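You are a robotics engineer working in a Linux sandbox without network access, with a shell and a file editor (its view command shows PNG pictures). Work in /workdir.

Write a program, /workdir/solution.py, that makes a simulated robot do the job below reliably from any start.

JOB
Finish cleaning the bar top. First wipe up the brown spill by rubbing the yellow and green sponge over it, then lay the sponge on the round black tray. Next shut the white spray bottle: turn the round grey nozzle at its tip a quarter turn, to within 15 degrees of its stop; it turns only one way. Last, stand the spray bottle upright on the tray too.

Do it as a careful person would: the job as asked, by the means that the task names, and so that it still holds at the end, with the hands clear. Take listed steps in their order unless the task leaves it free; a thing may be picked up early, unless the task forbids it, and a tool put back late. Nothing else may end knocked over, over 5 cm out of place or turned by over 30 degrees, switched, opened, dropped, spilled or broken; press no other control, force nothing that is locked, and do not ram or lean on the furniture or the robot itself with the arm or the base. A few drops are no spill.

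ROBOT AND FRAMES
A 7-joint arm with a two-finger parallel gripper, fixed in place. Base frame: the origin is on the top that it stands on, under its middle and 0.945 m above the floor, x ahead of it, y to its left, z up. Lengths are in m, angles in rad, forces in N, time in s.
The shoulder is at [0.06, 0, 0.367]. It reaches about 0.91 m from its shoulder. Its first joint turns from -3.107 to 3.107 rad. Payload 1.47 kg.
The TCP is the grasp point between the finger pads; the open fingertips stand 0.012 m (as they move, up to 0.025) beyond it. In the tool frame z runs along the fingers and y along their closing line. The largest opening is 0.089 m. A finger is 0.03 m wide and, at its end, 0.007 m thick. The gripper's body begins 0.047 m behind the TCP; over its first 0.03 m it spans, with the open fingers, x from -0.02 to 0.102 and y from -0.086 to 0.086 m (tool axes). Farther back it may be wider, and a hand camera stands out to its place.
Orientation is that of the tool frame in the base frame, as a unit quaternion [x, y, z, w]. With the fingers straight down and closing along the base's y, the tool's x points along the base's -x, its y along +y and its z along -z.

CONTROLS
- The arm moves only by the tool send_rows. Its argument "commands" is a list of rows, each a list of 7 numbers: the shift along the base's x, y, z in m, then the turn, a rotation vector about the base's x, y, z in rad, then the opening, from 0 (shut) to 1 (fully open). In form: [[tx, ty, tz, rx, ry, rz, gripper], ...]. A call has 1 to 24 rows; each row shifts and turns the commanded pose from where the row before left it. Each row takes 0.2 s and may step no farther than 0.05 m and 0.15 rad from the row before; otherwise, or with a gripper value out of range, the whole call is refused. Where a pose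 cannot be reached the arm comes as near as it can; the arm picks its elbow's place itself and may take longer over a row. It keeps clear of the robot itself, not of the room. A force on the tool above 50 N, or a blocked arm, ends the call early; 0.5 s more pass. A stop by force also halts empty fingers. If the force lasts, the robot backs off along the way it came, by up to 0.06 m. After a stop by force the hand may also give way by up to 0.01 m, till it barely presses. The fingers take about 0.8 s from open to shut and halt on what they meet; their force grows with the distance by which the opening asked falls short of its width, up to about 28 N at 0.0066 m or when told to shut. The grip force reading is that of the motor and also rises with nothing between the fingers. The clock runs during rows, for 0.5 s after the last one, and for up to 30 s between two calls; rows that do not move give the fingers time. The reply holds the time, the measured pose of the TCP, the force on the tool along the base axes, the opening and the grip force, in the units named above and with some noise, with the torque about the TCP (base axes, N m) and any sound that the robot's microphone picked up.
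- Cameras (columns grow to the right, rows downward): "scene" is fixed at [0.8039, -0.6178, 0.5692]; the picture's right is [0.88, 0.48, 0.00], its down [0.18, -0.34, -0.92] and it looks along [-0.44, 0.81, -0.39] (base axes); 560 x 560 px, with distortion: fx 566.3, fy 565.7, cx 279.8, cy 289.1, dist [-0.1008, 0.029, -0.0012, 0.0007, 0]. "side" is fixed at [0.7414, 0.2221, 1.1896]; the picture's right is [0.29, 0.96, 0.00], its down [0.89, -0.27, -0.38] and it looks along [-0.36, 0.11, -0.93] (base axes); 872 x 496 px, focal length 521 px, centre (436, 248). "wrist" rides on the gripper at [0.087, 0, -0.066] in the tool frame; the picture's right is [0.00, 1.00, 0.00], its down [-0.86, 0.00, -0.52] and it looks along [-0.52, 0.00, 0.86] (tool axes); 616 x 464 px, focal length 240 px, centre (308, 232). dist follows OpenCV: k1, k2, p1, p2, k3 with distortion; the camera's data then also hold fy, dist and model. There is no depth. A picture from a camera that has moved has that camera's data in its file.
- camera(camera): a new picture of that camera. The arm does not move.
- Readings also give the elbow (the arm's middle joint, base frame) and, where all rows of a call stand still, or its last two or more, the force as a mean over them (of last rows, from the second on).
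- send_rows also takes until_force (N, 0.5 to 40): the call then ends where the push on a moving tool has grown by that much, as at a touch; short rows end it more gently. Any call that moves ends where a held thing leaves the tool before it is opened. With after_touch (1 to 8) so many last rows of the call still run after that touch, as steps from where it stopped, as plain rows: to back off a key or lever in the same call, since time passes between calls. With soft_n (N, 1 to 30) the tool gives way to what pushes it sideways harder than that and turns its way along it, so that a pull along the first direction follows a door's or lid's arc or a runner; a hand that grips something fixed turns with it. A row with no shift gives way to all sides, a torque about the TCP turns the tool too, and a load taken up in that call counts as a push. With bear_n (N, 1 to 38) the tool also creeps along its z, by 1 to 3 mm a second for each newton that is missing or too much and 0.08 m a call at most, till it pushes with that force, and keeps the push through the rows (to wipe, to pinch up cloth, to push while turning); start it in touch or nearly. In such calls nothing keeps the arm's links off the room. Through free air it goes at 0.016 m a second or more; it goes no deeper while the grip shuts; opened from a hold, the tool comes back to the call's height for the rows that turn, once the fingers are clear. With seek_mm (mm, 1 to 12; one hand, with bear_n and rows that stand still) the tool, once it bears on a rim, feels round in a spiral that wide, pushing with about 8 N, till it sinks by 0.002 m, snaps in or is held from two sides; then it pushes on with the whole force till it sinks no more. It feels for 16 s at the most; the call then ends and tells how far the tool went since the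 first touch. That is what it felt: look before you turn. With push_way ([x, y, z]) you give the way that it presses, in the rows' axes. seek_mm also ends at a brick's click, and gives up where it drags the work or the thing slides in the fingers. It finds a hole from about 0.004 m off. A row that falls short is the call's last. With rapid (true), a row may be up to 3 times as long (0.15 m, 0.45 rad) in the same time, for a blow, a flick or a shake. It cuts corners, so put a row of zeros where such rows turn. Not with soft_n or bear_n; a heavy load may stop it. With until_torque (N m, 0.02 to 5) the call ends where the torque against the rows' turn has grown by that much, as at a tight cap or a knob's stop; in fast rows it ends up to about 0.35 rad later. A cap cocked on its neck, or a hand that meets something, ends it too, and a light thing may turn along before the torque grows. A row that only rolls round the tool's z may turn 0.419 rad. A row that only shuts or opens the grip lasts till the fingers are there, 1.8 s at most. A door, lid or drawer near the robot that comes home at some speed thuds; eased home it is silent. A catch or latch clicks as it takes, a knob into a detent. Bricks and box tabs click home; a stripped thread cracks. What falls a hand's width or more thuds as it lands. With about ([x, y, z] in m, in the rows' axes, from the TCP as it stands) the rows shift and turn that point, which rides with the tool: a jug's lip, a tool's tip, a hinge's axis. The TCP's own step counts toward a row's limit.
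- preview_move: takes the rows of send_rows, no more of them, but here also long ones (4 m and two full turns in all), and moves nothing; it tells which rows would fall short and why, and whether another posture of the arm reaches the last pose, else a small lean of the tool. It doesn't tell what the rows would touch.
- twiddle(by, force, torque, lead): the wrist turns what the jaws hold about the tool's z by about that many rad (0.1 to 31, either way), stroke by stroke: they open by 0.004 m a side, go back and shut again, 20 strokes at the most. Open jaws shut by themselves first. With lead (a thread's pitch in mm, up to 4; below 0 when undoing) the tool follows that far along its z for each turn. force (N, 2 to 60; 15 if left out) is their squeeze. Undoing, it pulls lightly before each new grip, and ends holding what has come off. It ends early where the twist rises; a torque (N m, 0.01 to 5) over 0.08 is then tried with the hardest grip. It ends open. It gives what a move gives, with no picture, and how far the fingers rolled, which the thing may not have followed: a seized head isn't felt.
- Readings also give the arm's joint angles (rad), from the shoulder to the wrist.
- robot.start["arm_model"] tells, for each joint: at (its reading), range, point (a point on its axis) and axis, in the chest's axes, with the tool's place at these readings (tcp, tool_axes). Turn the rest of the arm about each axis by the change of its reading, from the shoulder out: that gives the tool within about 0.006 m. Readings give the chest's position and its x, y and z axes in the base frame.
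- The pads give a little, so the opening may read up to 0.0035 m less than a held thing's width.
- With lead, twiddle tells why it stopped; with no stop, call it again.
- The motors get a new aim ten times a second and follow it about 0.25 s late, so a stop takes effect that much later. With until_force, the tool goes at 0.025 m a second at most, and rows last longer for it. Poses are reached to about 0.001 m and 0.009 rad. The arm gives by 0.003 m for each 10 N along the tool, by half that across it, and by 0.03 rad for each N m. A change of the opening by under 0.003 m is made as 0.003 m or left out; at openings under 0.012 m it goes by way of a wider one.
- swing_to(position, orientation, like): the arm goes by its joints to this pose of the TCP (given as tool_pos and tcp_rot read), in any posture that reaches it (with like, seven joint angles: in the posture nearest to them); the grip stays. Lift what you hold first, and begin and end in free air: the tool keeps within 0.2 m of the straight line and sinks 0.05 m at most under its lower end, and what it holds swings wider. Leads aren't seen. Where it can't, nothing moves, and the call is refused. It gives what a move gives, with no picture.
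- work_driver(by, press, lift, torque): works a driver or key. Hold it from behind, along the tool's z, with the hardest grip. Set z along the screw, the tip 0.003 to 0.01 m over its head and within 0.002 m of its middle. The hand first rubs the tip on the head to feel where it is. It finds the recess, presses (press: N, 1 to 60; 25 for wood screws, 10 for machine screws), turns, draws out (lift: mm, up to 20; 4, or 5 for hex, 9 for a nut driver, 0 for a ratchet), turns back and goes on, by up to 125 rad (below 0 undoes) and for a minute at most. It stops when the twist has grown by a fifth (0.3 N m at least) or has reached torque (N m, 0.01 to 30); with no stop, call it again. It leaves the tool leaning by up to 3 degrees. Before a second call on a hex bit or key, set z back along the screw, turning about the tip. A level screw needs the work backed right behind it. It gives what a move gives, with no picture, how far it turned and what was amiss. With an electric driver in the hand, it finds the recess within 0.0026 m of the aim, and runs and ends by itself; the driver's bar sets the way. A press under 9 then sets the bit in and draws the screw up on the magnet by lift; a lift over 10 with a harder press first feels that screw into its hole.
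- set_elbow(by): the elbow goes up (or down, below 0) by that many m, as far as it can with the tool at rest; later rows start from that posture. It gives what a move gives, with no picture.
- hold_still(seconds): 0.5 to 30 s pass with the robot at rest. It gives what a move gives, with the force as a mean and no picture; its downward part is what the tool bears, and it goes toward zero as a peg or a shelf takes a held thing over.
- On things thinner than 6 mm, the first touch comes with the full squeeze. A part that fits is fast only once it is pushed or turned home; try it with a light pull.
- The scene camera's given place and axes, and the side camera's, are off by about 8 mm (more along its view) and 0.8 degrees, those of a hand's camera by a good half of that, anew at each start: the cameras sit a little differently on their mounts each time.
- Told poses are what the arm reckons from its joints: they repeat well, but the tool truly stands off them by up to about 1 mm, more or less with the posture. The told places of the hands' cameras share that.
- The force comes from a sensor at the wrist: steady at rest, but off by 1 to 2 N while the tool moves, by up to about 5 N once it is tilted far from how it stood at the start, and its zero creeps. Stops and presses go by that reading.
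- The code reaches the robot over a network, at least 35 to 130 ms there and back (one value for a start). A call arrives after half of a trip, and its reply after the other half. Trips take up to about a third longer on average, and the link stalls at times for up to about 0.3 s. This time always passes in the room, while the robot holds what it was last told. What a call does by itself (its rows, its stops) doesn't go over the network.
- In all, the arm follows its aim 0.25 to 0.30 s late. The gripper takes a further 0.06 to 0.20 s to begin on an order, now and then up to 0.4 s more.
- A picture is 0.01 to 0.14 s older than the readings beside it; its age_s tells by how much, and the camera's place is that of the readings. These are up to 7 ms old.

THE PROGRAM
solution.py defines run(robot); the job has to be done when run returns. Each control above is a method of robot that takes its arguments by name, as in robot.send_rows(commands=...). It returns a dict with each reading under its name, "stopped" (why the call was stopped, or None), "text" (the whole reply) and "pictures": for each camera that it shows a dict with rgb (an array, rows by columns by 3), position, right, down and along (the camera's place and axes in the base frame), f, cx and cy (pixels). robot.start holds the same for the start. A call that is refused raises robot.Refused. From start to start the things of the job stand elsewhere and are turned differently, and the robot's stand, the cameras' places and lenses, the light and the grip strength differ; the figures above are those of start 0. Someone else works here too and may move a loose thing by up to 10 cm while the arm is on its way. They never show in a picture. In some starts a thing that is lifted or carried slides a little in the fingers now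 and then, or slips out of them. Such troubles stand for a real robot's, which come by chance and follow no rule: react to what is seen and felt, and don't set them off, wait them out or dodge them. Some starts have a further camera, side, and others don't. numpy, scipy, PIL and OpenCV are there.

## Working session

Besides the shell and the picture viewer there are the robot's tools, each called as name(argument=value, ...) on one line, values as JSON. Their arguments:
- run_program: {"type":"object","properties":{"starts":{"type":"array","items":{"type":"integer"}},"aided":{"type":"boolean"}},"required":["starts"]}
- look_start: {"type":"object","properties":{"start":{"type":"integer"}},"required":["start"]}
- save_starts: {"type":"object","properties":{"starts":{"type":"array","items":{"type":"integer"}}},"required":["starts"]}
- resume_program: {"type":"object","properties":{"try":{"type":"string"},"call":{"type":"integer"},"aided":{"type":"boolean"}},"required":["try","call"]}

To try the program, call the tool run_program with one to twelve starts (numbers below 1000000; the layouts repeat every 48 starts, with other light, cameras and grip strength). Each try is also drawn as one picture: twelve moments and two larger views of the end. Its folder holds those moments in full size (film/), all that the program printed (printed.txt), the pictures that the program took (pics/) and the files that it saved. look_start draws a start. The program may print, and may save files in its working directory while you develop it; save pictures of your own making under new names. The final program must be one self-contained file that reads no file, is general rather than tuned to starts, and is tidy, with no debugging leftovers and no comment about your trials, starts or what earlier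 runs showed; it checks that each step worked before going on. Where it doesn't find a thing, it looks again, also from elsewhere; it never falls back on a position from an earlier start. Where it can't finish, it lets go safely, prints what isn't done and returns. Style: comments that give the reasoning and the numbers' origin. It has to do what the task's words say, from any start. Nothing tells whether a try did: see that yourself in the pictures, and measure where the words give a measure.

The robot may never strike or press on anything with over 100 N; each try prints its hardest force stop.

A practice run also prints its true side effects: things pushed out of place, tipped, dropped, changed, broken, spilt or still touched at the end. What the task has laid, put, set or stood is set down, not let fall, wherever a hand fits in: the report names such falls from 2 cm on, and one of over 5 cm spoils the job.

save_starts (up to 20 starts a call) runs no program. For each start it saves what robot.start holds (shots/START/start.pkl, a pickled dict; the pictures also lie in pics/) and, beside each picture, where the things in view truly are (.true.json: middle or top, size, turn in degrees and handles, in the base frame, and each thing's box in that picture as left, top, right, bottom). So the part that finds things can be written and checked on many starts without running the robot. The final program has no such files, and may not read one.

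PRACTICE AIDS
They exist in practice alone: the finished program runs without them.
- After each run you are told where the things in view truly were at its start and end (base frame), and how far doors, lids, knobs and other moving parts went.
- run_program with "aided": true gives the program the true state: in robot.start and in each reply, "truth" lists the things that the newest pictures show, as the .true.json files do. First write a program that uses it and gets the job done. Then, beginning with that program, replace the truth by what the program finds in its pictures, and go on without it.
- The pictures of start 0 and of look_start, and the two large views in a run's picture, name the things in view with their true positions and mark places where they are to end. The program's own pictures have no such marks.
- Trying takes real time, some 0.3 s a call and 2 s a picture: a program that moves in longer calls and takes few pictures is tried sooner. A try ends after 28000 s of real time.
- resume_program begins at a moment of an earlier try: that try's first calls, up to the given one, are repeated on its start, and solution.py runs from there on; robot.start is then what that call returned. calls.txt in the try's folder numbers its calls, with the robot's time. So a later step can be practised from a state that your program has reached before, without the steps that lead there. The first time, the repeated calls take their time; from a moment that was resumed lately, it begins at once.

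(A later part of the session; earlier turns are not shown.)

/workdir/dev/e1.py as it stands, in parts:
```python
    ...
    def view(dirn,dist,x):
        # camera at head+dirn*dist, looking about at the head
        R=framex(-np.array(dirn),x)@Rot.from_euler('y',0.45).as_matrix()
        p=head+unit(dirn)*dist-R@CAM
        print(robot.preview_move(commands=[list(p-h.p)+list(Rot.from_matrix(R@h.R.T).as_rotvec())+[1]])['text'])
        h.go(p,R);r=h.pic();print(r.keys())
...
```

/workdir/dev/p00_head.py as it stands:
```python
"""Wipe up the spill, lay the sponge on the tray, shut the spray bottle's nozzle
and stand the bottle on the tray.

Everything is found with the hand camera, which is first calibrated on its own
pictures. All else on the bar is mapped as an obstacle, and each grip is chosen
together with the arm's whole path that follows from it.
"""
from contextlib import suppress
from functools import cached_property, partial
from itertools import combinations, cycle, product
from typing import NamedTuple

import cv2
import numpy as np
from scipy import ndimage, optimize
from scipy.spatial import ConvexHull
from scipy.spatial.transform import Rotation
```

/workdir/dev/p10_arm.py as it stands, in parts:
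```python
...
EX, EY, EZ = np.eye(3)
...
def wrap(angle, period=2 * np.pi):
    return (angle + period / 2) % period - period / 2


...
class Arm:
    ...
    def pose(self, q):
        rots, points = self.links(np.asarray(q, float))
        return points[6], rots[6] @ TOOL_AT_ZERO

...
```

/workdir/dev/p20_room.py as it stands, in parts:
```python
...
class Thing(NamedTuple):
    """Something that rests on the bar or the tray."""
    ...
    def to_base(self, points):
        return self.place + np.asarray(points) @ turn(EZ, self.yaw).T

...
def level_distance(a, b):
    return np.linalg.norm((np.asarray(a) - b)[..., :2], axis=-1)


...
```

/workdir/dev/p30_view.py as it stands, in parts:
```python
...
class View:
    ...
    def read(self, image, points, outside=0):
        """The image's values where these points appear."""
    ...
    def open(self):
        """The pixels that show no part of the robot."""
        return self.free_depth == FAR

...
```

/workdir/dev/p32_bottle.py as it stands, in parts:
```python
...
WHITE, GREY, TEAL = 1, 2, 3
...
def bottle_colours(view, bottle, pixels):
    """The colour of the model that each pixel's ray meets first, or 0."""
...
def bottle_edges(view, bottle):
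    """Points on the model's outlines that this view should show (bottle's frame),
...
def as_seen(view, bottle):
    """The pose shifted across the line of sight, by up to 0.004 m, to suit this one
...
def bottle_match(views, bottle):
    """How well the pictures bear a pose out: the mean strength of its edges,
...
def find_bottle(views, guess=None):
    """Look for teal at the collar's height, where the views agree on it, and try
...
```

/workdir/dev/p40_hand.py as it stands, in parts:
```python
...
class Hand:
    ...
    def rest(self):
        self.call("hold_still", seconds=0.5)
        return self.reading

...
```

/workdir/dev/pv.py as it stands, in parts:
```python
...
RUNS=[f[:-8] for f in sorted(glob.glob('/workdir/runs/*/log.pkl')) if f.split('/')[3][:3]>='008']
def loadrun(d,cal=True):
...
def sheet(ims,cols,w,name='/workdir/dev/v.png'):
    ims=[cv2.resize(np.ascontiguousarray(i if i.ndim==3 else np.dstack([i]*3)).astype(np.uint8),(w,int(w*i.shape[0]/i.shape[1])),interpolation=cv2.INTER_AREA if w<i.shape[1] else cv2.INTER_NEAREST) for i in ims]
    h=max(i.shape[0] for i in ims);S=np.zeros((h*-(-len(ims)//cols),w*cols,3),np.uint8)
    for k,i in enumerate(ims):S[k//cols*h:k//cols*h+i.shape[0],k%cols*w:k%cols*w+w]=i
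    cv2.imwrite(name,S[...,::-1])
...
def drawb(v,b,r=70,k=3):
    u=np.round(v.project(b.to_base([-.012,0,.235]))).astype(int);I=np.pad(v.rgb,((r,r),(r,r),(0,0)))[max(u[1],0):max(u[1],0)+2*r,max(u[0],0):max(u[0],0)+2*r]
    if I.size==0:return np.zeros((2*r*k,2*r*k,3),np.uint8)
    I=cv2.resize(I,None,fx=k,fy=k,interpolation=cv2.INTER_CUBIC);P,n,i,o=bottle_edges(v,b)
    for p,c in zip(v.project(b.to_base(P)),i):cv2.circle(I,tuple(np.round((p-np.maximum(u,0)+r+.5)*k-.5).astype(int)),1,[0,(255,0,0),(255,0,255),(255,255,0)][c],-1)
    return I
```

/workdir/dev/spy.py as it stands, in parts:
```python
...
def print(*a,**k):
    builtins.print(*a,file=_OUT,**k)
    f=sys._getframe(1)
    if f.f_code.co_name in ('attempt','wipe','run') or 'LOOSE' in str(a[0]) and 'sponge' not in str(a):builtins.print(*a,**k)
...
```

View /workdir/runs/014_start148/film.png

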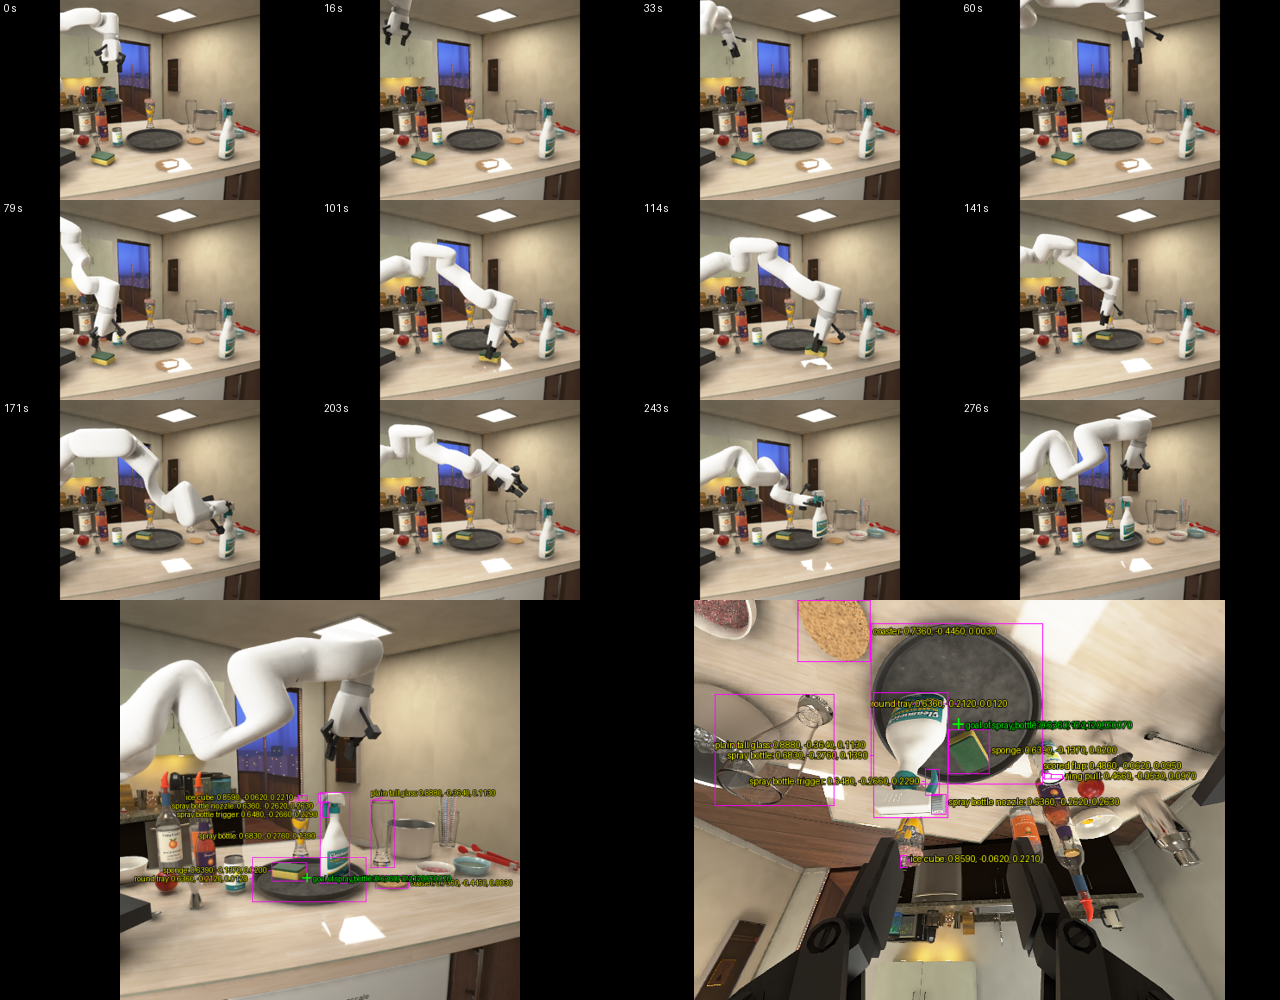

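```bash
cd /workdir && cat > dev/brief.py <<'E'
import sys,re
for d in sys.argv[1:]:
    print('==',d)
    for l in open(f'/workdir/runs/{d}/spy.txt'):
        l=l.rstrip()
        if 'swing_to' in l and "[" not in l.split('dq')[-1] and len(l.split('dq')[-1])<9: continue
        if 'PIC' in l or 'plan look' in l: continue
        l=re.sub(r'array\(|\)|\s+(?=\s)','',l)
        print(l[:200])
E
python dev/brief.py 014_start148
```

```text
== 014_start148
1 sweep<survey<attempt send_rows t 1.4 [0.4229, -0.0909, 0.5202] F [0.1, 0.2, -0.1] M [-0.01, 0.02, -0.01] gap 0.0888 0.1
 find_tray ([ 0.634, -0.212, 0. ], 0.0, 'flat'
 find_bottle ([ 0.6 , -0.646, 0. ], 341.8, 'flat'
 find_sponge ([ 0.279, -0.137, 0. ], 94.5, 'flat'
 find_spill (915, [ 0.392, -0.419, 0. ]
 find_bottle None
 find_sponge ([ 0.279, -0.136, 0. ], 94.7, 'flat'
 plan plan_pickup 170 (82, 0.055, [ 0.953, 0.676, -1.48 , 2.737, 1.159, 1. , -0.062] 2.9s
 find_sponge ([ 0.28 , -0.136, 0. ], 94.3, 'flat'
60 pick_up<take_sponge<wipe send_rows t 81.6 [0.2794, -0.1394, 0.0752] F [0.1, 0.1, 0.6] M [-0.02, -0.01, 0.02] gap 0.0888 0.1
61 pick_up<take_sponge<wipe send_rows t 83.7 [0.281, -0.139, 0.0365] F [0.3, 0.1, 0.7] M [-0.04, 0.02, 0.03] gap 0.0888 0.0
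62 pick_up<take_sponge<wipe send_rows t 85.3 [0.2818, -0.1399, 0.0383] F [-0.1, 0.1, 6.2] M [-0.04, 0.01, 0.03] gap 0.0416 8.1
63 pick_up<take_sponge<wipe send_rows t 86.8 [0.2788, -0.1388, 0.0761] F [0.6, -0.1, 0.2] M [0.01, 0.07, 0.03] gap 0.0404 6.2
 plan carry_sponge 17 (8, 0.055, [ 0.808, 0.651, -1.302, 2.721, 1.229, 0.92 , -0.099] 0.1s
64 carry_sponge<wipe<attempt send_rows t 92.3 [0.4415, -0.4308, 0.0774] F [-0.2, 0.5, 0.4] M [-0.1, -0.03, 0.0] gap 0.0404 6.5
65 carry_sponge<wipe<attempt send_rows t 93.2 [0.4491, -0.4437, 0.0779] F [0.5, 0.1, 0.8] M [-0.04, 0.05, 0.03] gap 0.0404 6.3
66 wipe<attempt send_rows t 94.2 [0.4483, -0.4425, 0.0566] F [0.3, -0.1, 0.7] M [-0.02, 0.03, 0.02] gap 0.0404 6.1
67 wipe<attempt send_rows t 96.0 [0.4486, -0.4429, 0.0432] F [0.2, 0.4, 2.4] M [-0.04, 0.0, 0.02] gap 0.0408 6.8 stopped in row 6: the force on the tool changed by as much as was aske
68 wipe<attempt send_rows t 101.4 [0.4451, -0.411, 0.0388] F [-0.6, -2.0, 5.4] M [-0.02, 0.04, 0.03] gap 0.0416 8.4
69 wipe<attempt send_rows t 106.8 [0.4458, -0.4086, 0.0379] F [-0.5, 2.5, 6.2] M [0.01, 0.02, 0.01] gap 0.0416 7.4
70 wipe<attempt send_rows t 112.2 [0.4463, -0.4441, 0.0381] F [-2.1, -0.1, 6.0] M [-0.02, 0.08, 0.03] gap 0.0416 8.4
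71 wipe<attempt send_rows t 113.6 [0.4478, -0.4415, 0.0768] F [0.0, 0.3, 0.1] M [-0.06, -0.02, 0.02] gap 0.0404 6.1
72 look_past_sponge<wipe<attempt send_rows t 115.3 [0.4515, -0.4086, 0.1598] F [0.1, 0.1, 0.5] M [-0.03, -0.01, 0.02] gap 0.0404 6.1
75 look_past_sponge<wipe<attempt send_rows t 118.4 [0.3325, -0.4167, 0.1588] F [0.2, 0.1, 0.5] M [-0.03, 0.01, 0.02] gap 0.0404 6.0
 spill_remains (0, np.float64(0.9868852459016394
 plan carry_sponge 25 (0, 0.036, [-0.211, 0.777, -1.002, 1.82 , 0.766, 1.258, -0.037] 0.1s
78 carry_sponge<lay_sponge<attempt send_rows t 125.0 [0.575, -0.1977, 0.0779] F [0.1, -0.2, 0.7] M [0.0, -0.02, 0.02] gap 0.0404 6.3
79 carry_sponge<lay_sponge<attempt send_rows t 126.6 [0.6394, -0.1399, 0.0782] F [0.4, -0.1, 0.4] M [0.01, 0.02, 0.04] gap 0.0404 6.7
 find_tray ([ 0.634, -0.212, 0. ], 0.0, 'flat'
84 lower<let_go<lay_sponge send_rows t 133.8 [0.6396, -0.1406, 0.0478] F [0.2, 0.2, 2.3] M [0.0, 0.02, 0.03] gap 0.0408 7.3 stopped in row 16: the force on the tool changed by as much as was ask
87 let_go<lay_sponge<attempt send_rows t 137.2 [0.6393, -0.1406, 0.0478] F [0.3, -0.1, 0.8] M [0.0, 0.01, 0.03] gap 0.078 0.2
88 let_go<lay_sponge<attempt send_rows t 138.6 [0.6388, -0.1405, 0.1179] F [0.5, -0.1, 0.2] M [0.02, 0.04, 0.04] gap 0.078 0.0
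 find_sponge ([ 0.639, -0.139, 0.004], 94.5, 'flat'
91 study_bottle<read_nozzle<shut_nozzle send_rows t 141.3 [0.6391, -0.1408, 0.1178] F [0.3, 0.0, 0.6] M [0.0, 0.0, 0.03] gap 0.042 0.0
 find_bottle ([ 0.601, -0.644, 0. ], 342.7, 'flat'
 find_bottle ([ 0.601, -0.645, 0. ], 342.0, 'flat'
 plan turn_nozzle 70 (62, 0.055, [-1.366, 0.835, 0.25 , 1.597, 2.037, 1.015, 1.309] 0.4s
104 turn_nozzle<<genexpr><shut_nozzle send_rows t 159.5 [0.4857, -0.6069, 0.2588] F [0.7, -0.4, 1.2] M [0.2, 0.24, 0.05] gap 0.042 0.1
 match 0.72
107 turn_nozzle<<genexpr><shut_nozzle send_rows t 162.6 [0.534, -0.6231, 0.2587] F [0.6, -0.4, 1.3] M [0.22, 0.26, 0.05] gap 0.042 0.0
 match 0.67
110 turn_nozzle<<genexpr><shut_nozzle send_rows t 164.6 [0.534, -0.6231, 0.2585] F [0.8, -0.4, 1.3] M [0.21, 0.25, 0.05] gap 0.042 0.2
111 turn_nozzle<<genexpr><shut_nozzle send_rows t 165.9 [0.5342, -0.6229, 0.2588] F [0.9, 0.3, 1.8] M [0.2, 0.23, 0.07] gap 0.024 20.6
112 turn_nozzle<<genexpr><shut_nozzle send_rows t 171.3 [0.5341, -0.6232, 0.2588] F [0.8, -0.2, 1.3] M [0.22, 0.26, -0.01] gap 0.024 20.9
113 turn_nozzle<<genexpr><shut_nozzle send_rows t 173.5 [0.534, -0.6233, 0.2588] F [0.6, -0.4, 1.5] M [0.26, 0.34, 0.09] gap 0.024 20.8
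114 turn_nozzle<<genexpr><shut_nozzle send_rows t 174.8 [0.5341, -0.6233, 0.2588] F [0.6, -0.5, 1.3] M [0.21, 0.26, 0.06] gap 0.0424 0.1
115 turn_nozzle<<genexpr><shut_nozzle send_rows t 176.4 [0.4865, -0.6074, 0.2586] F [0.6, -0.5, 1.6] M [0.22, 0.29, 0.05] gap 0.0424 0.0
 find_bottle ([ 0.601, -0.645, 0. ], 341.1, 'flat'
 find_bottle ([ 0.601, -0.645, 0. ], 341.7, 'flat'
 nozzle_scores (2, 1.41
 find_tray ([ 0.634, -0.212, 0. ], 0.0, 'flat'
 find_sponge ([ 0.638, -0.139, 0.004], 94.6, 'flat'
134 look_from<study_bottle<stand_bottle hold_still t 204.3 [0.5413, -0.5171, 0.3271] F [0.2, -0.3, -0.6] M [0.0, 0.06, -0.05] gap 0.0424 0.0
 find_bottle ([ 0.6 , -0.644, 0. ], 342.6, 'flat'
139 look_from<study_bottle<stand_bottle hold_still t 210.6 [0.5191, -0.6035, 0.3352] F [0.3, -0.7, 0.4] M [0.19, 0.08, 0.08] gap 0.0424 0.0
 find_bottle ([ 0.6 , -0.645, 0. ], 341.8, 'flat'
 plan stand_bottle 1848 (522, 0.05, [-0.942, 1.278, 0.677, 1.178, -2.368, 1.431, 2.182] 1.9s
141 stand_bottle<attempt send_rows t 215.7 [0.5191, -0.6034, 0.3351] F [0.3, -0.7, 0.4] M [0.18, 0.08, 0.08] gap 0.0584 0.0
147 stand_bottle<attempt send_rows t 225.0 [0.6048, -0.5642, 0.1871] F [0.3, 0.1, -0.5] M [-0.04, 0.12, -0.06] gap 0.0584 0.2
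148 bottle_in_place<stand_bottle<attempt hold_still t 226.0 [0.6048, -0.5641, 0.1873] F [0.1, 0.2, -0.5] M [-0.04, 0.12, -0.04] gap 0.0584 0.0
 match 0.68
150 stand_bottle<attempt hold_still t 227.2 [0.6049, -0.5641, 0.1872] F [0.3, 0.1, -0.5] M [-0.04, 0.12, -0.06] gap 0.0584 0.0
151 stand_bottle<attempt hold_still t 228.3 [0.6049, -0.5641, 0.1872] F [0.2, 0.2, -0.5] M [-0.04, 0.13, -0.05] gap 0.0584 0.0
152 stand_bottle<attempt send_rows t 230.7 [0.6012, -0.6328, 0.1802] F [0.2, 0.3, -0.6] M [-0.06, 0.13, -0.05] gap 0.0584 0.1
153 stand_bottle<attempt send_rows t 231.8 [0.6014, -0.6336, 0.1802] F [0.3, 0.2, -0.6] M [-0.05, 0.13, -0.07] gap 0.0464 0.0
154 stand_bottle<attempt send_rows t 232.8 [0.6003, -0.634, 0.1889] F [0.3, 0.3, -0.5] M [-0.05, 0.13, -0.07] gap 0.0464 0.0
155 stand_bottle<attempt send_rows t 234.2 [0.6016, -0.6334, 0.189] F [1.1, 0.1, -0.5] M [-0.06, 0.14, -0.03] gap 0.0344 21.2
156 stand_bottle<attempt send_rows t 235.8 [0.6001, -0.6338, 0.2365] F [0.0, -0.5, -8.2] M [0.05, 0.14, -0.06] gap 0.0308 21.1
157 stand_bottle<attempt hold_still t 236.8 [0.6002, -0.6336, 0.2358] F [0.3, 0.1, -8.5] M [0.03, 0.12, -0.08] gap 0.0308 21.0
158 stand_bottle<attempt hold_still t 237.9 [0.6002, -0.6336, 0.2359] F [0.4, 0.1, -8.4] M [0.04, 0.12, -0.09] gap 0.0308 20.8
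159 stand_bottle<attempt send_rows t 243.3 [0.663, -0.3582, 0.2364] F [0.2, -0.6, -8.0] M [0.07, 0.12, -0.09] gap 0.0308 20.6
160 stand_bottle<attempt send_rows t 245.4 [0.6833, -0.2662, 0.2364] F [0.1, 0.1, -8.6] M [0.03, 0.12, -0.05] gap 0.0308 20.3
161 stand_bottle<attempt hold_still t 246.5 [0.6834, -0.266, 0.2362] F [0.1, 0.3, -8.5] M [0.04, 0.12, -0.04] gap 0.0308 20.6
162 stand_bottle<attempt hold_still t 247.5 [0.6834, -0.266, 0.2362] F [0.1, 0.3, -8.6] M [0.02, 0.12, -0.04] gap 0.0308 20.7
163 lower<let_go<stand_bottle hold_still t 248.6 [0.6834, -0.266, 0.2362] F [0.2, 0.2, -8.5] M [0.04, 0.12, -0.06] gap 0.0308 21.1
164 lower<let_go<stand_bottle hold_still t 249.6 [0.6834, -0.266, 0.2362] F [0.2, 0.2, -8.6] M [0.02, 0.12, -0.06] gap 0.0308 20.9
165 lower<let_go<stand_bottle send_rows t 254.1 [0.684, -0.2663, 0.1968] F [0.6, -0.1, -4.7] M [-0.03, 0.17, -0.04] gap 0.0312 20.8 stopped in row 18: the force on the tool changed by as much as was a
166 lower<let_go<stand_bottle hold_still t 255.2 [0.6841, -0.2662, 0.1968] F [0.6, -0.1, -5.0] M [-0.03, 0.17, -0.04] gap 0.0312 21.4
167 lower<let_go<stand_bottle hold_still t 256.2 [0.6841, -0.2662, 0.1968] F [0.5, -0.2, -5.1] M [-0.03, 0.17, -0.04] gap 0.0312 20.3
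168 leave_neck<let_go<stand_bottle send_rows t 257.4 [0.6839, -0.2659, 0.197] F [0.2, 0.0, -0.5] M [-0.05, 0.13, -0.06] gap 0.0384 0.1
169 leave_neck<let_go<stand_bottle send_rows t 258.2 [0.6845, -0.2668, 0.1927] F [0.3, -0.1, -0.5] M [-0.04, 0.13, -0.08] gap 0.0384 0.0
170 leave_neck<let_go<stand_bottle send_rows t 259.6 [0.6847, -0.2669, 0.1927] F [1.8, -0.6, -0.8] M [-0.03, 0.14, -0.09] gap 0.0572 0.1
171 leave_neck<let_go<stand_bottle send_rows t 261.7 [0.6861, -0.2375, 0.1868] F [0.2, 0.0, -0.5] M [-0.04, 0.13, -0.08] gap 0.0576 0.0
172 leave_neck<let_go<stand_bottle hold_still t 262.8 [0.6862, -0.2374, 0.187] F [0.4, -0.1, -0.5] M [-0.05, 0.13, -0.1] gap 0.0576 0.0
173 leave_neck<let_go<stand_bottle hold_still t 263.9 [0.6861, -0.2374, 0.187] F [0.3, -0.1, -0.5] M [-0.05, 0.12, -0.08] gap 0.0576 0.0
174 leave_neck<let_go<stand_bottle send_rows t 265.4 [0.6893, -0.1973, 0.1925] F [0.3, 0.0, -0.6] M [-0.04, 0.13, -0.08] gap 0.0576 0.1
 find_tray ([ 0.638, -0.212, 0. ], 0.0, 'flat'
 find_sponge ([ 0.639, -0.138, 0.004], 94.6, 'flat'
 find_bottle ([ 0.684, -0.278, 0.004], 343.1, 'flat'
The spill is wiped up, the nozzle is shut, and sponge and bottle are on the tray.
```

```bash
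cd /workdir && cat > dev/brief.py <<'E'
# compact digest of a spy log: perception failures, matches, plan clearances, early stops, force changes
import sys,re,ast
import numpy as np
for d in sys.argv[1:]:
    out=[];F0=None;prev=None
    for l in open(f'/workdir/runs/{d}/spy.txt'):
        l=l.rstrip();w=l.split()
        if not w: continue
        if w[0].startswith('find_'):
            if w[1]=='None':out.append(w[0][5:]+':NONE@'+str(prev))
        elif w[0]=='match':out.append('m'+w[1])
        elif w[0]=='nozzle_scores':out.append('noz'+w[1][1:]+w[2][:-1])
        elif w[0]=='spill_remains':out.append('left%s seen%.2f'%(w[1][1:],float(re.findall(r'[\d.]+',w[2].replace('float64',''))[0])))
        elif w[0]=='plan':
            if w[1] not in('look_from','look_past_sponge'):out.append(w[1][:6]+':'+(w[4].strip(',') if len(w)>4 and w[3]!='None' else 'None'))
            elif w[3]=='None':out.append(w[1]+':None')
        elif w[0].isdigit():
            prev=w[0]
            m=re.search(r'F (\[.*?\]) M (\[.*?\]) gap (\S+) (\S+)(.*)',l)
            if not m: continue
            F=np.array(ast.literal_eval(m[1]));who=w[1].split('<')[0];rest=m[5].strip()
            if w[2]=='swing_to':
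                if float(rest.split()[1])>.1 or len(rest)>8:out.append(f'[{w[0]} swing {rest[:90]}]')
                F0=F;continue
            if who in('stand_bottle','leave_neck','turn_nozzle') and w[2]=='send_rows' and F0 is not None:
                dF=F-F0
                if np.linalg.norm(dF[:2])>1.0 or (who!='stand_bottle' and abs(dF[2])>1.2):out.append(f'[{w[0]} {who[:5]} dF {np.round(dF,1).tolist()} g{m[3]}]')
            if rest and 'as much as was' not in rest:out.append(f'[{w[0]} {who} {rest[:110]}]')
            elif rest and who not in('lower','wipe','press_and_draw'):out.append(f'[{w[0]} {who} {rest[:40]}]')
        elif w[0]!='TRUTH' and 'The spill is' not in l:out.append('\n!! '+l[:160]+'\n')
    print('==',d,' '.join(out))
E
python dev/brief.py 014_start148 014_start110 014_start113
```

```text
Traceback (most recent call last):
  File "/workdir/dev/brief.py", line 13, in <module>
    elif w[0]=='spill_remains':out.append('left%s seen%.2f'%(w[1][1:],float(re.findall(r'[\d.]+',w[2].replace('float64',''))[0])))
                                                                      ~~~~~^^^^^^^^^^^^^^^^^^^^^^^^^^^^^^^^^^^^^^^^^^^^^^^^^^^^^
ValueError: could not convert string to float: '.'
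```

```bash
cd /workdir/dev && cat p32_bottle.py pv.py
```

```text
# ---------------------------------------------------------------- seeing the bottle

def rod(axis, middle, radius, ends):
    """Corners of a cylinder along x or z."""
    ring = radius * heading(np.arange(20) * np.pi / 10)
    ring = ring if axis is EZ else ring[:, [2, 0, 1]]
    return np.concatenate([middle + ring + end * axis for end in ends])


def slab(outline, half_width, bevel):
    """Corners of a flat part with this side outline (x, z) and bevelled edges, given in mm."""
    outline = np.array(outline)
    inner = outline - bevel * np.sign(outline - outline.mean(0))
    return np.array([(x, side * y, z) for side in (-1, 1)
                     for ring, y in ((outline, half_width - bevel), (inner, half_width)) for x, z in ring]) / 1000


WHITE, GREY, TEAL = 1, 2, 3
# The bottle's upper half as convex parts, traced from rectified close views.
BOTTLE_PARTS = [(colour, corners, ConvexHull(corners).equations) for colour, corners in (
    (GREY, rod(EX, NOZZLE_Z * EZ, NOZZLE_RADIUS, (NOZZLE_TIP, NOZZLE_ROOT))),
    (WHITE, slab([(-43, 247.3), (-43, 268.8), (18.5, 267), (30.5, 260), (37, 236), (-10, 237)], 12, 2)),
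    (WHITE, slab([(14, 238), (35, 244), (38.5, 230), (33, 227)], 12, 1)),
    (TEAL, rod(EZ, 0, 0.0102, (0.226, 0.24))),
    (TEAL, rod(EZ, 0, 0.0158, (0.209, 0.226))),
    (TEAL, slab([(-39.7, 246), (-31.5, 244), (-38.5, 222), (-45.5, 222)], 6.5, 1)),
    (TEAL, slab([(-45.5, 222), (-38.5, 222), (-38.5, 201.5), (-42.8, 201.5)], 6.5, 1)),
    (WHITE, rod(EZ, 0, 0.0135, (0.18, 0.209))))]


def bottle_colours(view, bottle, pixels):
    """The colour of the model that each pixel's ray meets first, or 0."""
    origin, axes = view.pose
    start, rays = bottle.to_own(origin), view.own_rays(pixels) @ axes.T @ turn(EZ, bottle.yaw)
    colours, nearest = np.zeros(len(rays), int), np.full(len(rays), np.inf)
    for colour, _, planes in BOTTLE_PARTS:
        rate = rays @ planes[:, :3].T + 1e-12
        far = -(planes[:, :3] @ start + planes[:, 3]) / rate
        enters, leaves = np.where(rate < 0, far, 0).max(1), np.where(rate > 0, far, np.inf).min(1)
        hit = (enters < leaves) & (enters < nearest)
        colours[hit], nearest[hit] = colour, enters[hit]
    return colours


def bottle_edges(view, bottle):
    """Points on the model's outlines that this view should show (bottle's frame),
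    their outward normals in the picture, and the colours inside and outside."""
    points, normals, own = [], [], []
    for colour, corners, _ in BOTTLE_PARTS:
        pixels = view.project(bottle.to_base(corners))
        hull = cv2.convexHull(pixels.astype(np.float32), returnPoints=False)[:, 0]
        hull = np.append(hull, hull[0])
        sides = np.diff(pixels[hull], axis=0)
        length = np.concatenate([[0], np.linalg.norm(sides, axis=1).cumsum()])
        at = np.arange(0.5, length[-1], max(2.5, length[-1] / 100))
        points.append(np.column_stack([np.interp(at, length, c) for c in corners[hull].T]))
        normals.append(unit(sides[np.searchsorted(length, at) - 1, ::-1] * [1, -1]))
        own += [colour] * len(at)
    points, normals = np.concatenate(points), np.concatenate(normals)
    pixels = view.project(bottle.to_base(points))
    inside, outside = (bottle_colours(view, bottle, pixels + side * normals) for side in (-0.5, 0.5))
    shown = (inside == own) & (outside != own) & (points[:, 2] > 0.19) & view.shows(bottle.to_base(points))
    return points[shown], normals[shown], inside[shown], outside[shown]


def edge_strengths(view, pixels, normals, inside, outside, offsets):
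    """How much like the model's edge the picture looks, from 0 to 1, at these
    offsets along each normal: a change of teal the right way round where the
    model has one, else any step in lightness or tint."""
    line = pixels[:, None] + offsets[:, None] * normals[:, None]
    within, beyond = (cv2.remap(view.edge_layers, (line + side * normals[:, None]).astype(np.float32), None,
                                cv2.INTER_LINEAR, borderMode=cv2.BORDER_REPLICATE) for side in (-1, 1))
    step = within - beyond
    teal = ((inside == TEAL) * 1.0 - (outside == TEAL))[:, None]
    plain = np.linalg.norm(step[..., :3], axis=-1)
    return np.where(teal != 0, np.clip(teal * step[..., 3], 0, 1) ** 0.5 * plain / (plain + 0.15),
                    plain / (plain + 0.1))


def align_bottle(views, bottle, reach, count, ways=(EX, EY)):
    """The pose within `reach` metres along two ways (and as far round, at the nozzle)
    whose outlines lie best on the pictures' edges, and the sum of their strengths."""
    def moved(by):
        return Thing(bottle.place + by[:2] @ ways, bottle.yaw + by[2] / 0.045)

    moves = np.array(list(product(np.linspace(-reach, reach, count), repeat=3)))
    total = np.zeros(len(moves))
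    for view in views:
        points, normals, inside, outside = bottle_edges(view, bottle)
        if len(points):
            pixels = view.project(bottle.to_base(points))
            rates = [((view.project(moved(by).to_base(points)) - pixels) * normals).sum(1) / 1e-4
                     for by in 1e-4 * np.eye(3)]
            shifts = np.round(4 * moves @ rates).astype(int)
            most = abs(shifts).max()
            table = edge_strengths(view, pixels, normals, inside, outside, np.arange(-most, most + 1) / 4)
            # A coarse search must not step over an edge.
            table = ndimage.maximum_filter1d(table, 1 + 2 * int(0.5 * most / count), axis=1)
            total += table[np.arange(len(points)), shifts + most].sum(1)
    best = (total * (1 - 0.02 * np.linalg.norm(moves / reach, axis=1))).argmax()
    return moved(moves[best]), total[best]


def as_seen(view, bottle):
    """The pose shifted across the line of sight, by up to 0.004 m, to suit this one
    view. That takes out what is left of the errors of the camera and the arm."""
    ways = tool_frame(bottle.place + NOZZLE_Z * EZ - view.pose[0], view.pose[1][:, 0]).T[:2]
    for reach in (0.003, 0.001):
        bottle, _ = align_bottle([view], bottle, reach, 9, ways)
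    return bottle


def bottle_match(views, bottle):
    """How well the pictures bear a pose out: the mean strength of its edges,
    marked down where too little of its teal is teal. A true pose scores 0.6 to
    0.8, chance edges about 0.3."""
    strengths, teal = [], []
    for view in views:
        points, normals, inside, outside = bottle_edges(view, bottle)
        if len(points):
            pixels = view.project(bottle.to_base(points))
            strengths += list(edge_strengths(view, pixels, normals, inside, outside, np.linspace(-1, 1, 5)).max(1))
            deeper = (pixels - 1.5 * normals)[inside == TEAL]
            teal += list(ndimage.map_coordinates(view.teal, deeper.T[::-1], order=1))
    if len(strengths) < 60:
        return 0.0
    return np.mean(strengths) * (min(1, np.mean(teal) / 0.6) if len(teal) > 8 else 1)


def fit_bottle(views, guess):
    """The bottle's exact pose, if it stands within about 0.015 m of the guess."""
    for reach, count in ((0.012, 13), (0.004, 9), (0.0012, 9)):
        guess, _ = align_bottle(views, guess, reach, count)
    return guess if bottle_match(views, guess) > 0.5 else None


def find_bottle(views, guess=None):
    """Look for teal at the collar's height, where the views agree on it, and try
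    the model there in all headings. The label, a can and a dish are teal too."""
    grid = level_grid(COLLAR_Z + (guess.place[2] if guess else 0), 0.004)
    teal = ndimage.gaussian_filter(votes(views, "teal", grid)[0], 2)
    peaks = np.argwhere((teal == ndimage.maximum_filter(teal, 7)) & (teal > 0.25 * teal.max()) & (teal > 0.1))
    trials = []
    for i, j in sorted(peaks, key=lambda p: -teal[tuple(p)])[:8]:
        round_it = grid[max(i - 4, 0):i + 5, max(j - 4, 0):j + 5]
        used = sorted(views, key=lambda v: -(v.read(v.teal, round_it) * v.shows(round_it)).sum())[:4]
        for yaw in np.arange(20) * np.pi / 10:
            trials.append(align_bottle(used, Thing(grid[i, j] - COLLAR_Z * EZ, yaw), 0.012, 7) + (used,))
    starts = [(start, used) for start, _, used in sorted(trials, key=lambda t: -t[1])[:8]]
    fits = [(fit_bottle(used, start), used) for start, used in starts + [(guess, views)] if start]
    return max((fit for fit in fits if fit[0]), key=lambda fit: bottle_match(fit[1], fit[0]), default=[None])[0]


def nozzle_scores(views, bottle):
    """How well the views bear out each angle, in degrees from 0 (shut) to 90
    (open). The grey nozzle has two white labels, 28 degrees wide and a quarter
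    turn apart: OFF is on top when it is shut, SPRAY when it is open. Each edge
    of theirs that is in sight counts for an angle if it is there, else against."""
    round_it = np.arange(-150, 151)               # from the top towards +y
    normals = heading(np.radians(round_it))[:, [2, 1, 0]]
    along = np.linspace(NOZZLE_TIP + 0.002, NOZZLE_ROOT - 0.003, 12)[:, None, None] * EX
    angles, scores = np.arange(91), np.zeros(91)
    for view in views:
        points = as_seen(view, bottle).to_base(along + NOZZLE_Z * EZ + (NOZZLE_RADIUS + 0.0005) * normals)
        facing = (unit(view.pose[0] - points[6]) * (normals @ turn(EZ, bottle.yaw).T)).sum(1)
        weight = ndimage.minimum_filter1d(ramp(facing, 0.25, 0.6) * view.shows(points[6]), 17)
        light = np.percentile(view.read(view.edge_layers[..., 0], points), 70, axis=0)
        light = ndimage.uniform_filter1d(light, 9)
        rise = np.roll(light, -7) - np.roll(light, 7)
        for middle, side in product((0, 90), (-1, 1)):
            edge = middle - angles + 14 * side - round_it[0]
            scores += weight[edge] * (np.tanh(-side * rise[edge] / 0.2) - 0.35)
    return scores

import sys,pickle,glob,time,os
exec(''.join(open('/workdir/dev/'+f).read() for f in 'p00_head.py p10_arm.py p20_room.py truthworld.py p30_view.py'.split()+[f for f in ['p31_find.py','p32_bottle.py','p33_map.py'] if os.path.exists('/workdir/dev/'+f)]))
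np.set_printoptions(precision=4,suppress=True,linewidth=200)
RUNS=[f[:-8] for f in sorted(glob.glob('/workdir/runs/*/log.pkl')) if f.split('/')[3][:3]>='008']
def loadrun(d,cal=True):
    if not os.path.isdir(str(d)):d=[r for r in RUNS if r.endswith('start%s'%d) or str(d)==r.split('/')[-1]][-1]
    D=pickle.load(open(d+'/log.pkl','rb'));A=Arm(D['start']);M=Mount();V=[]
    for e in D['log']:
        pic=dict(e['pic'],rgb=cv2.imdecode(e['png'],1));v=View(pic,M,e.get('tool') or A.pose(e['q']),e['gap'],A.balls(np.array(e['q']),hand_balls(e['gap'])));v.e=e;v.who=e['who'];v.T=e['truth'];V.append(v)
    if cal:
        if os.path.exists(d+'/mount.npy'):M.error=np.load(d+'/mount.npy');M.balance(V[:10])
        else:M.calibrate(V[:10]);np.save(d+'/mount.npy',M.error)
    return A,M,V
def sheet(ims,cols,w,name='/workdir/dev/v.png'):
    ims=[cv2.resize(np.ascontiguousarray(i if i.ndim==3 else np.dstack([i]*3)).astype(np.uint8),(w,int(w*i.shape[0]/i.shape[1])),interpolation=cv2.INTER_AREA if w<i.shape[1] else cv2.INTER_NEAREST) for i in ims]
    h=max(i.shape[0] for i in ims);S=np.zeros((h*-(-len(ims)//cols),w*cols,3),np.uint8)
    for k,i in enumerate(ims):S[k//cols*h:k//cols*h+i.shape[0],k%cols*w:k%cols*w+w]=i
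    cv2.imwrite(name,S[...,::-1])
def truebottle(v):
    W=TW(v.T);return Thing(W.b+(v.T['spray bottle']['centre'][2]-.135)*EZ*(v.T['spray bottle']['centre'][2]>.1375),W.by)
def drawb(v,b,r=70,k=3):
    u=np.round(v.project(b.to_base([-.012,0,.235]))).astype(int);I=np.pad(v.rgb,((r,r),(r,r),(0,0)))[max(u[1],0):max(u[1],0)+2*r,max(u[0],0):max(u[0],0)+2*r]
    if I.size==0:return np.zeros((2*r*k,2*r*k,3),np.uint8)
    I=cv2.resize(I,None,fx=k,fy=k,interpolation=cv2.INTER_CUBIC);P,n,i,o=bottle_edges(v,b)
    for p,c in zip(v.project(b.to_base(P)),i):cv2.circle(I,tuple(np.round((p-np.maximum(u,0)+r+.5)*k-.5).astype(int)),1,[0,(255,0,0),(255,0,255),(255,255,0)][c],-1)
    return I
```

```bash
cd /workdir && sed -i "s/re.findall(r'\[\\\\d.\]+',w\[2\].replace('float64',''))/re.findall(r'\\\\d+\\\\.?\\\\d*',w[2].replace('float64',''))/" dev/brief.py && python dev/brief.py 014_start148 014_start110 014_start113; cd dev; cat > c26.py <<'E'
exec(open('pv.py').read())
A,M,V=loadrun('014_start148')
print([ (k,v.who[:20]) for k,v in enumerate(V)])
b=Thing(np.array([.6005,-.645,0]),np.radians(342))
for v in V[10:12]:
    print(v.pose[0],np.linalg.norm(v.pose[0]-b.to_base([0,0,.24])),bottle_match([v],b),bottle_match([v],as_seen(v,b)),len(bottle_edges(v,b)[0]))
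print(bottle_match(V[10:12],b),find_bottle(V[10:12],b))
sheet([V[10].rgb,V[11].rgb,drawb(V[10],b),drawb(V[11],b)],2,500)
E
OMP_NUM_THREADS=1 python c26.py
```

```text
== 014_start148 bottle:NONE@46 plan_p:0.055 carry_:0.055 left0, seen0.99 carry_:0.036 turn_n:0.055 m0.72 m0.67 noz2,1.41 stand_:0.05 m0.68 [170 leave dF [1.5, -0.4, -0.1] g0.0572] [176 swing dq 0.12]
== 014_start110 [40 swing dq 0.14] plan_p:0.055 carry_:0.055 left0, seen1.00 carry_:0.036 turn_n:0.055 m0.72 m0.73 [103 turn_ dF [-1.0, 0.6, 1.7] g0.0237] [105 turn_ dF [-0.6, 0.1, 4.2] g0.0237] noz5,1.41 stand_:0.055 m0.65 [146 stand dF [0.9, -0.8, 0.0] g0.0341]
== 014_start113 plan_p:0.055 carry_:0.053 left0, seen1.00 carry_:0.036 turn_n:0.055 m0.75 m0.73 [100 turn_ dF [0.5, -0.6, 3.2] g0.024] [101 turn_ dF [1.0, -0.5, 3.0] g0.024] noz2,1.73 stand_:0.037 m0.70 [132 stand dF [0.1, -1.9, 1.1] g0.0464] [134 stand dF [-0.1, -1.4, -0.1] g0.036] sponge:NONE@162 [163 swing dq 0.16]
[(0, 'sweep<survey<attempt'), (1, 'sweep<survey<attempt'), (2, 'sweep<survey<attempt'), (3, 'sweep<survey<attempt'), (4, 'sweep<survey<attempt'), (5, 'sweep<survey<attempt'), (6, 'sweep<survey<attempt'), (7, 'sweep<survey<attempt'), (8, 'sweep<survey<attempt'), (9, 'sweep<survey<attempt'), (10, 'look_from<overview<m'), (11, 'look_from<overview<m'), (12, 'look_from<overview<m'), (13, 'look_from<overview<m'), (14, 'see_sponge<pick_up<t'), (15, 'look_past_sponge<wip'), (16, 'look_past_sponge<wip'), (17, 'lay_sponge<attempt'), (18, 'see_sponge<lay_spong'), (19, 'look_from<study_bott'), (20, 'look_from<study_bott'), (21, 'bottle_in_place<turn'), (22, 'bottle_in_place<turn'), (23, 'look_from<study_bott'), (24, 'look_from<study_bott'), (25, 'look_from<overview<s'), (26, 'look_from<overview<s'), (27, 'look_from<study_bott'), (28, 'look_from<study_bott'),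 (29, 'bottle_in_place<stan'), (30, 'look_from<overview<s'), (31, 'look_from<overview<s')]
[ 0.6265 -0.4808  0.5809] 0.37927380543948097 0.658563901544199 0.6533163736107963 107
[ 0.4321 -0.6166  0.5795] 0.38008758142358523 0.06963487839330465 0.053107385128416514 82
0.47335372355276717 None
```

View /workdir/dev/v.png

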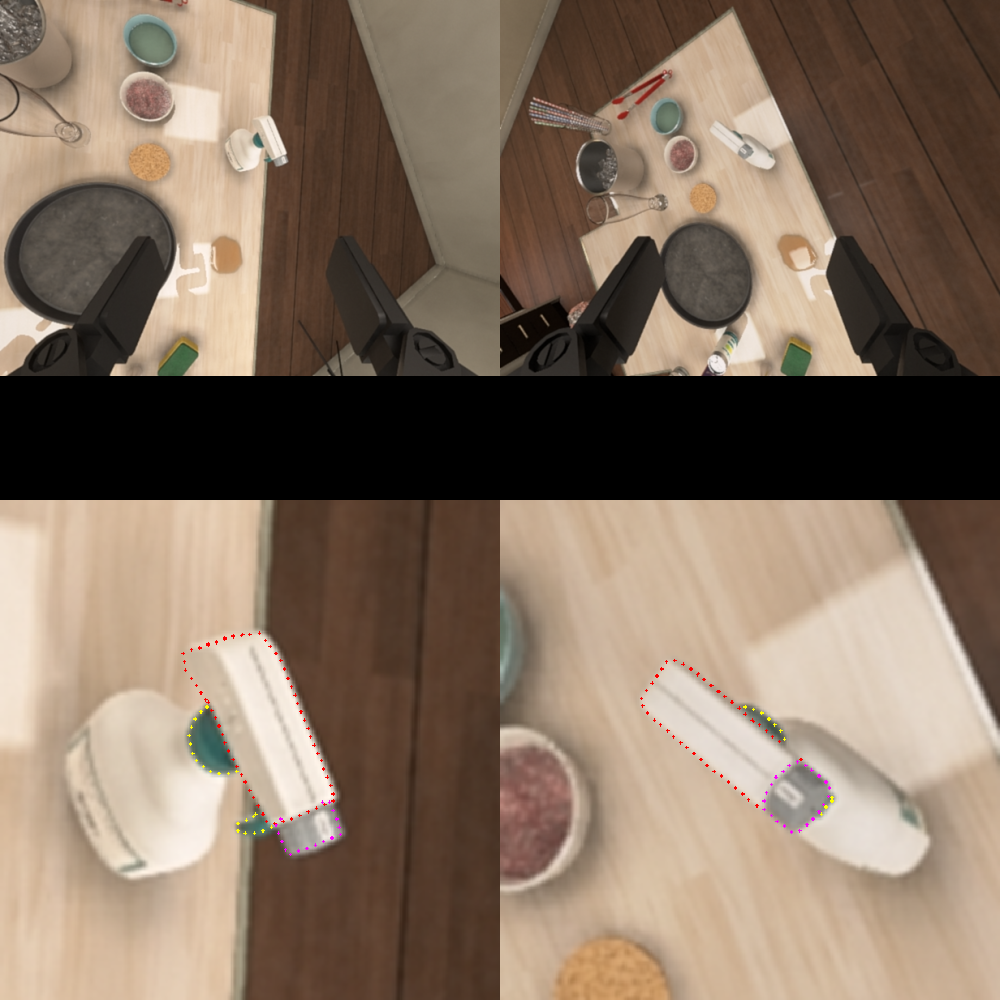

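```bash
cd /workdir/dev && python - <<'E'
s=open('p32_bottle.py').read()
old="""            deeper = (pixels - 1.5 * normals)[inside == TEAL]
            teal += list(ndimage.map_coordinates(view.teal, deeper.T[::-1], order=1))
"""
new="""            broad = (inside == TEAL) & (bottle_colours(view, bottle, pixels - 3.5 * normals) == TEAL)
            teal += list(ndimage.map_coordinates(view.teal, (pixels - 1.5 * normals)[broad].T[::-1], order=1))
"""
assert old in s
open('p32_new.py','w').write(s.replace(old,new))
E
cat > c27.py <<'E'
exec(open('pv.py').read())
old=bottle_match
src=open('p32_new.py').read();src=src[src.index('def bottle_match'):src.index('def fit_bottle')]
exec(src);new=bottle_match
for d in RUNS:
    try:A,M,V=loadrun(d)
    except Exception as e:print(d,'skip');continue
    if len(V)<14 or 'sweep' not in V[0].who:continue
    bottle_match=old;b=find_bottle(V[:10])
    res=[]
    for f in (old,new):
        bottle_match=f;r=[]
        for vs in (V[:10],V[10:12],V[10:11],V[11:12],V[12:14]):
            x=find_bottle(vs);r.append('none' if x is None else '%.0fmm/%.0f(%.2f)'%(1000*level_distance(x.place,b.place),np.degrees(wrap(x.yaw-b.yaw)),f(vs[:2],x) if len(vs)<3 else 0))
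        res.append(' '.join(r))
    print(d[-14:],' || '.join(res),flush=True)
E
OMP_NUM_THREADS=1 timeout 560 python c27.py
```

```text
uns/008_start0 0mm/0(0.00) none none none none || 0mm/0(0.00) none none none none
uns/008_start1 0mm/0(0.00) none none none none || 0mm/0(0.00) none none none none
uns/008_start2 0mm/0(0.00) none none none none || 0mm/0(0.00) none none none none
uns/008_start3 0mm/0(0.00) none none none none || 0mm/0(0.00) none none none none
ns/009_start52 0mm/0(0.00) none none none none || 0mm/0(0.00) none none none none
ns/009_start53 0mm/0(0.00) none none none none || 0mm/0(0.00) none none none none
ns/009_start54 0mm/0(0.00) none none none none || 0mm/0(0.00) none none none none
ns/009_start55 0mm/0(0.00) none none none none || 0mm/0(0.00) none none none none
ns/009_start56 0mm/0(0.00) none none none none || 0mm/0(0.00) none none none none
ns/009_start57 0mm/0(0.00) none none none none || 0mm/0(0.00) none none none none
ns/009_start61 0mm/0(0.00) none none none none || 0mm/0(0.00) none none none none
ns/009_start64 0mm/0(0.00) none none none none || 0mm/0(0.00) none none none none
ns/009_start67 0mm/0(0.00) none none none none || 0mm/0(0.00) none none none none
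ns/009_start70 0mm/0(0.00) none none none none || 0mm/0(0.00) none none none none
ns/009_start83 0mm/0(0.00) none none none none || 0mm/0(0.00) none none none none
ns/009_start86 0mm/0(0.00) none none none none || 0mm/0(0.00) none none none none
s/010_start100 0mm/0(0.00) 1mm/1(0.70) 1mm/1(0.85) none 912mm/-79(0.62) || 0mm/0(0.00) 1mm/1(0.70) 1mm/1(0.85) 416mm/-67(0.59) 912mm/-79(0.62)
s/010_start105 0mm/0(0.00) 0mm/-1(0.68) 0mm/0(0.65) 0mm/-0(0.70) 914mm/-153(0.62) || 0mm/0(0.00) 0mm/-1(0.68) 0mm/0(0.65) 0mm/-0(0.70) 914mm/-153(0.62)
s/014_start110 0mm/0(0.00) 1mm/2(0.70) 1mm/-3(0.76) none 1mm/3(0.77) || 0mm/0(0.00) 1mm/2(0.70) 1mm/-3(0.76) none 1mm/3(0.77)
s/014_start113 0mm/0(0.00) 0mm/1(0.70) 0mm/1(0.86) none 1mm/-0(0.81) || 0mm/0(0.00) 0mm/1(0.70) 0mm/1(0.86) none 1mm/-0(0.81)
s/014_start148 0mm/0(0.00) none 0mm/0(0.65) none none || 0mm/0(0.00) 1mm/2(0.59) 0mm/0(0.65) none none
```

```bash
cd /workdir/dev && cat > c28.py <<'E'
exec(open('pv.py').read())
src=open('p32_new.py').read();src=src[src.index('def bottle_match'):src.index('def fit_bottle')];exec(src)
ims=[]
for d,sl in (('010_start100',slice(12,14)),('010_start105',slice(12,14)),('010_start100',slice(11,12))):
    A,M,V=loadrun(d);b=find_bottle(V[sl]);print(b,[(len(bottle_edges(v,b)[0]),bottle_match([v],b),np.linalg.norm(v.pose[0]-b.place-.24*EZ)) for v in V[sl]])
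    ims+=[drawb(v,b,40,4) for v in V[sl]]
sheet(ims,5,260)
E
OMP_NUM_THREADS=1 python c28.py
```

```text
Thing(place=array([0.484, 0.26 , 0.   ]), yaw=np.float64(4.601277869273579), rest='flat') [(95, np.float64(0.621481143522846), np.float64(0.6657453199107793)), (0, 0.0, np.float64(0.3751587687720621))]
Thing(place=array([0.4037, 0.35  , 0.    ]), yaw=np.float64(4.886548245743668), rest='flat') [(67, np.float64(0.6179120232722313), np.float64(0.7033649507979903)), (0, 0.0, np.float64(0.3397669218986565))]
Thing(place=array([ 0.462, -0.252,  0.   ]), yaw=np.float64(4.794611202606911), rest='flat') [(120, np.float64(0.594043891153205), np.float64(0.48314954598796134))]
```

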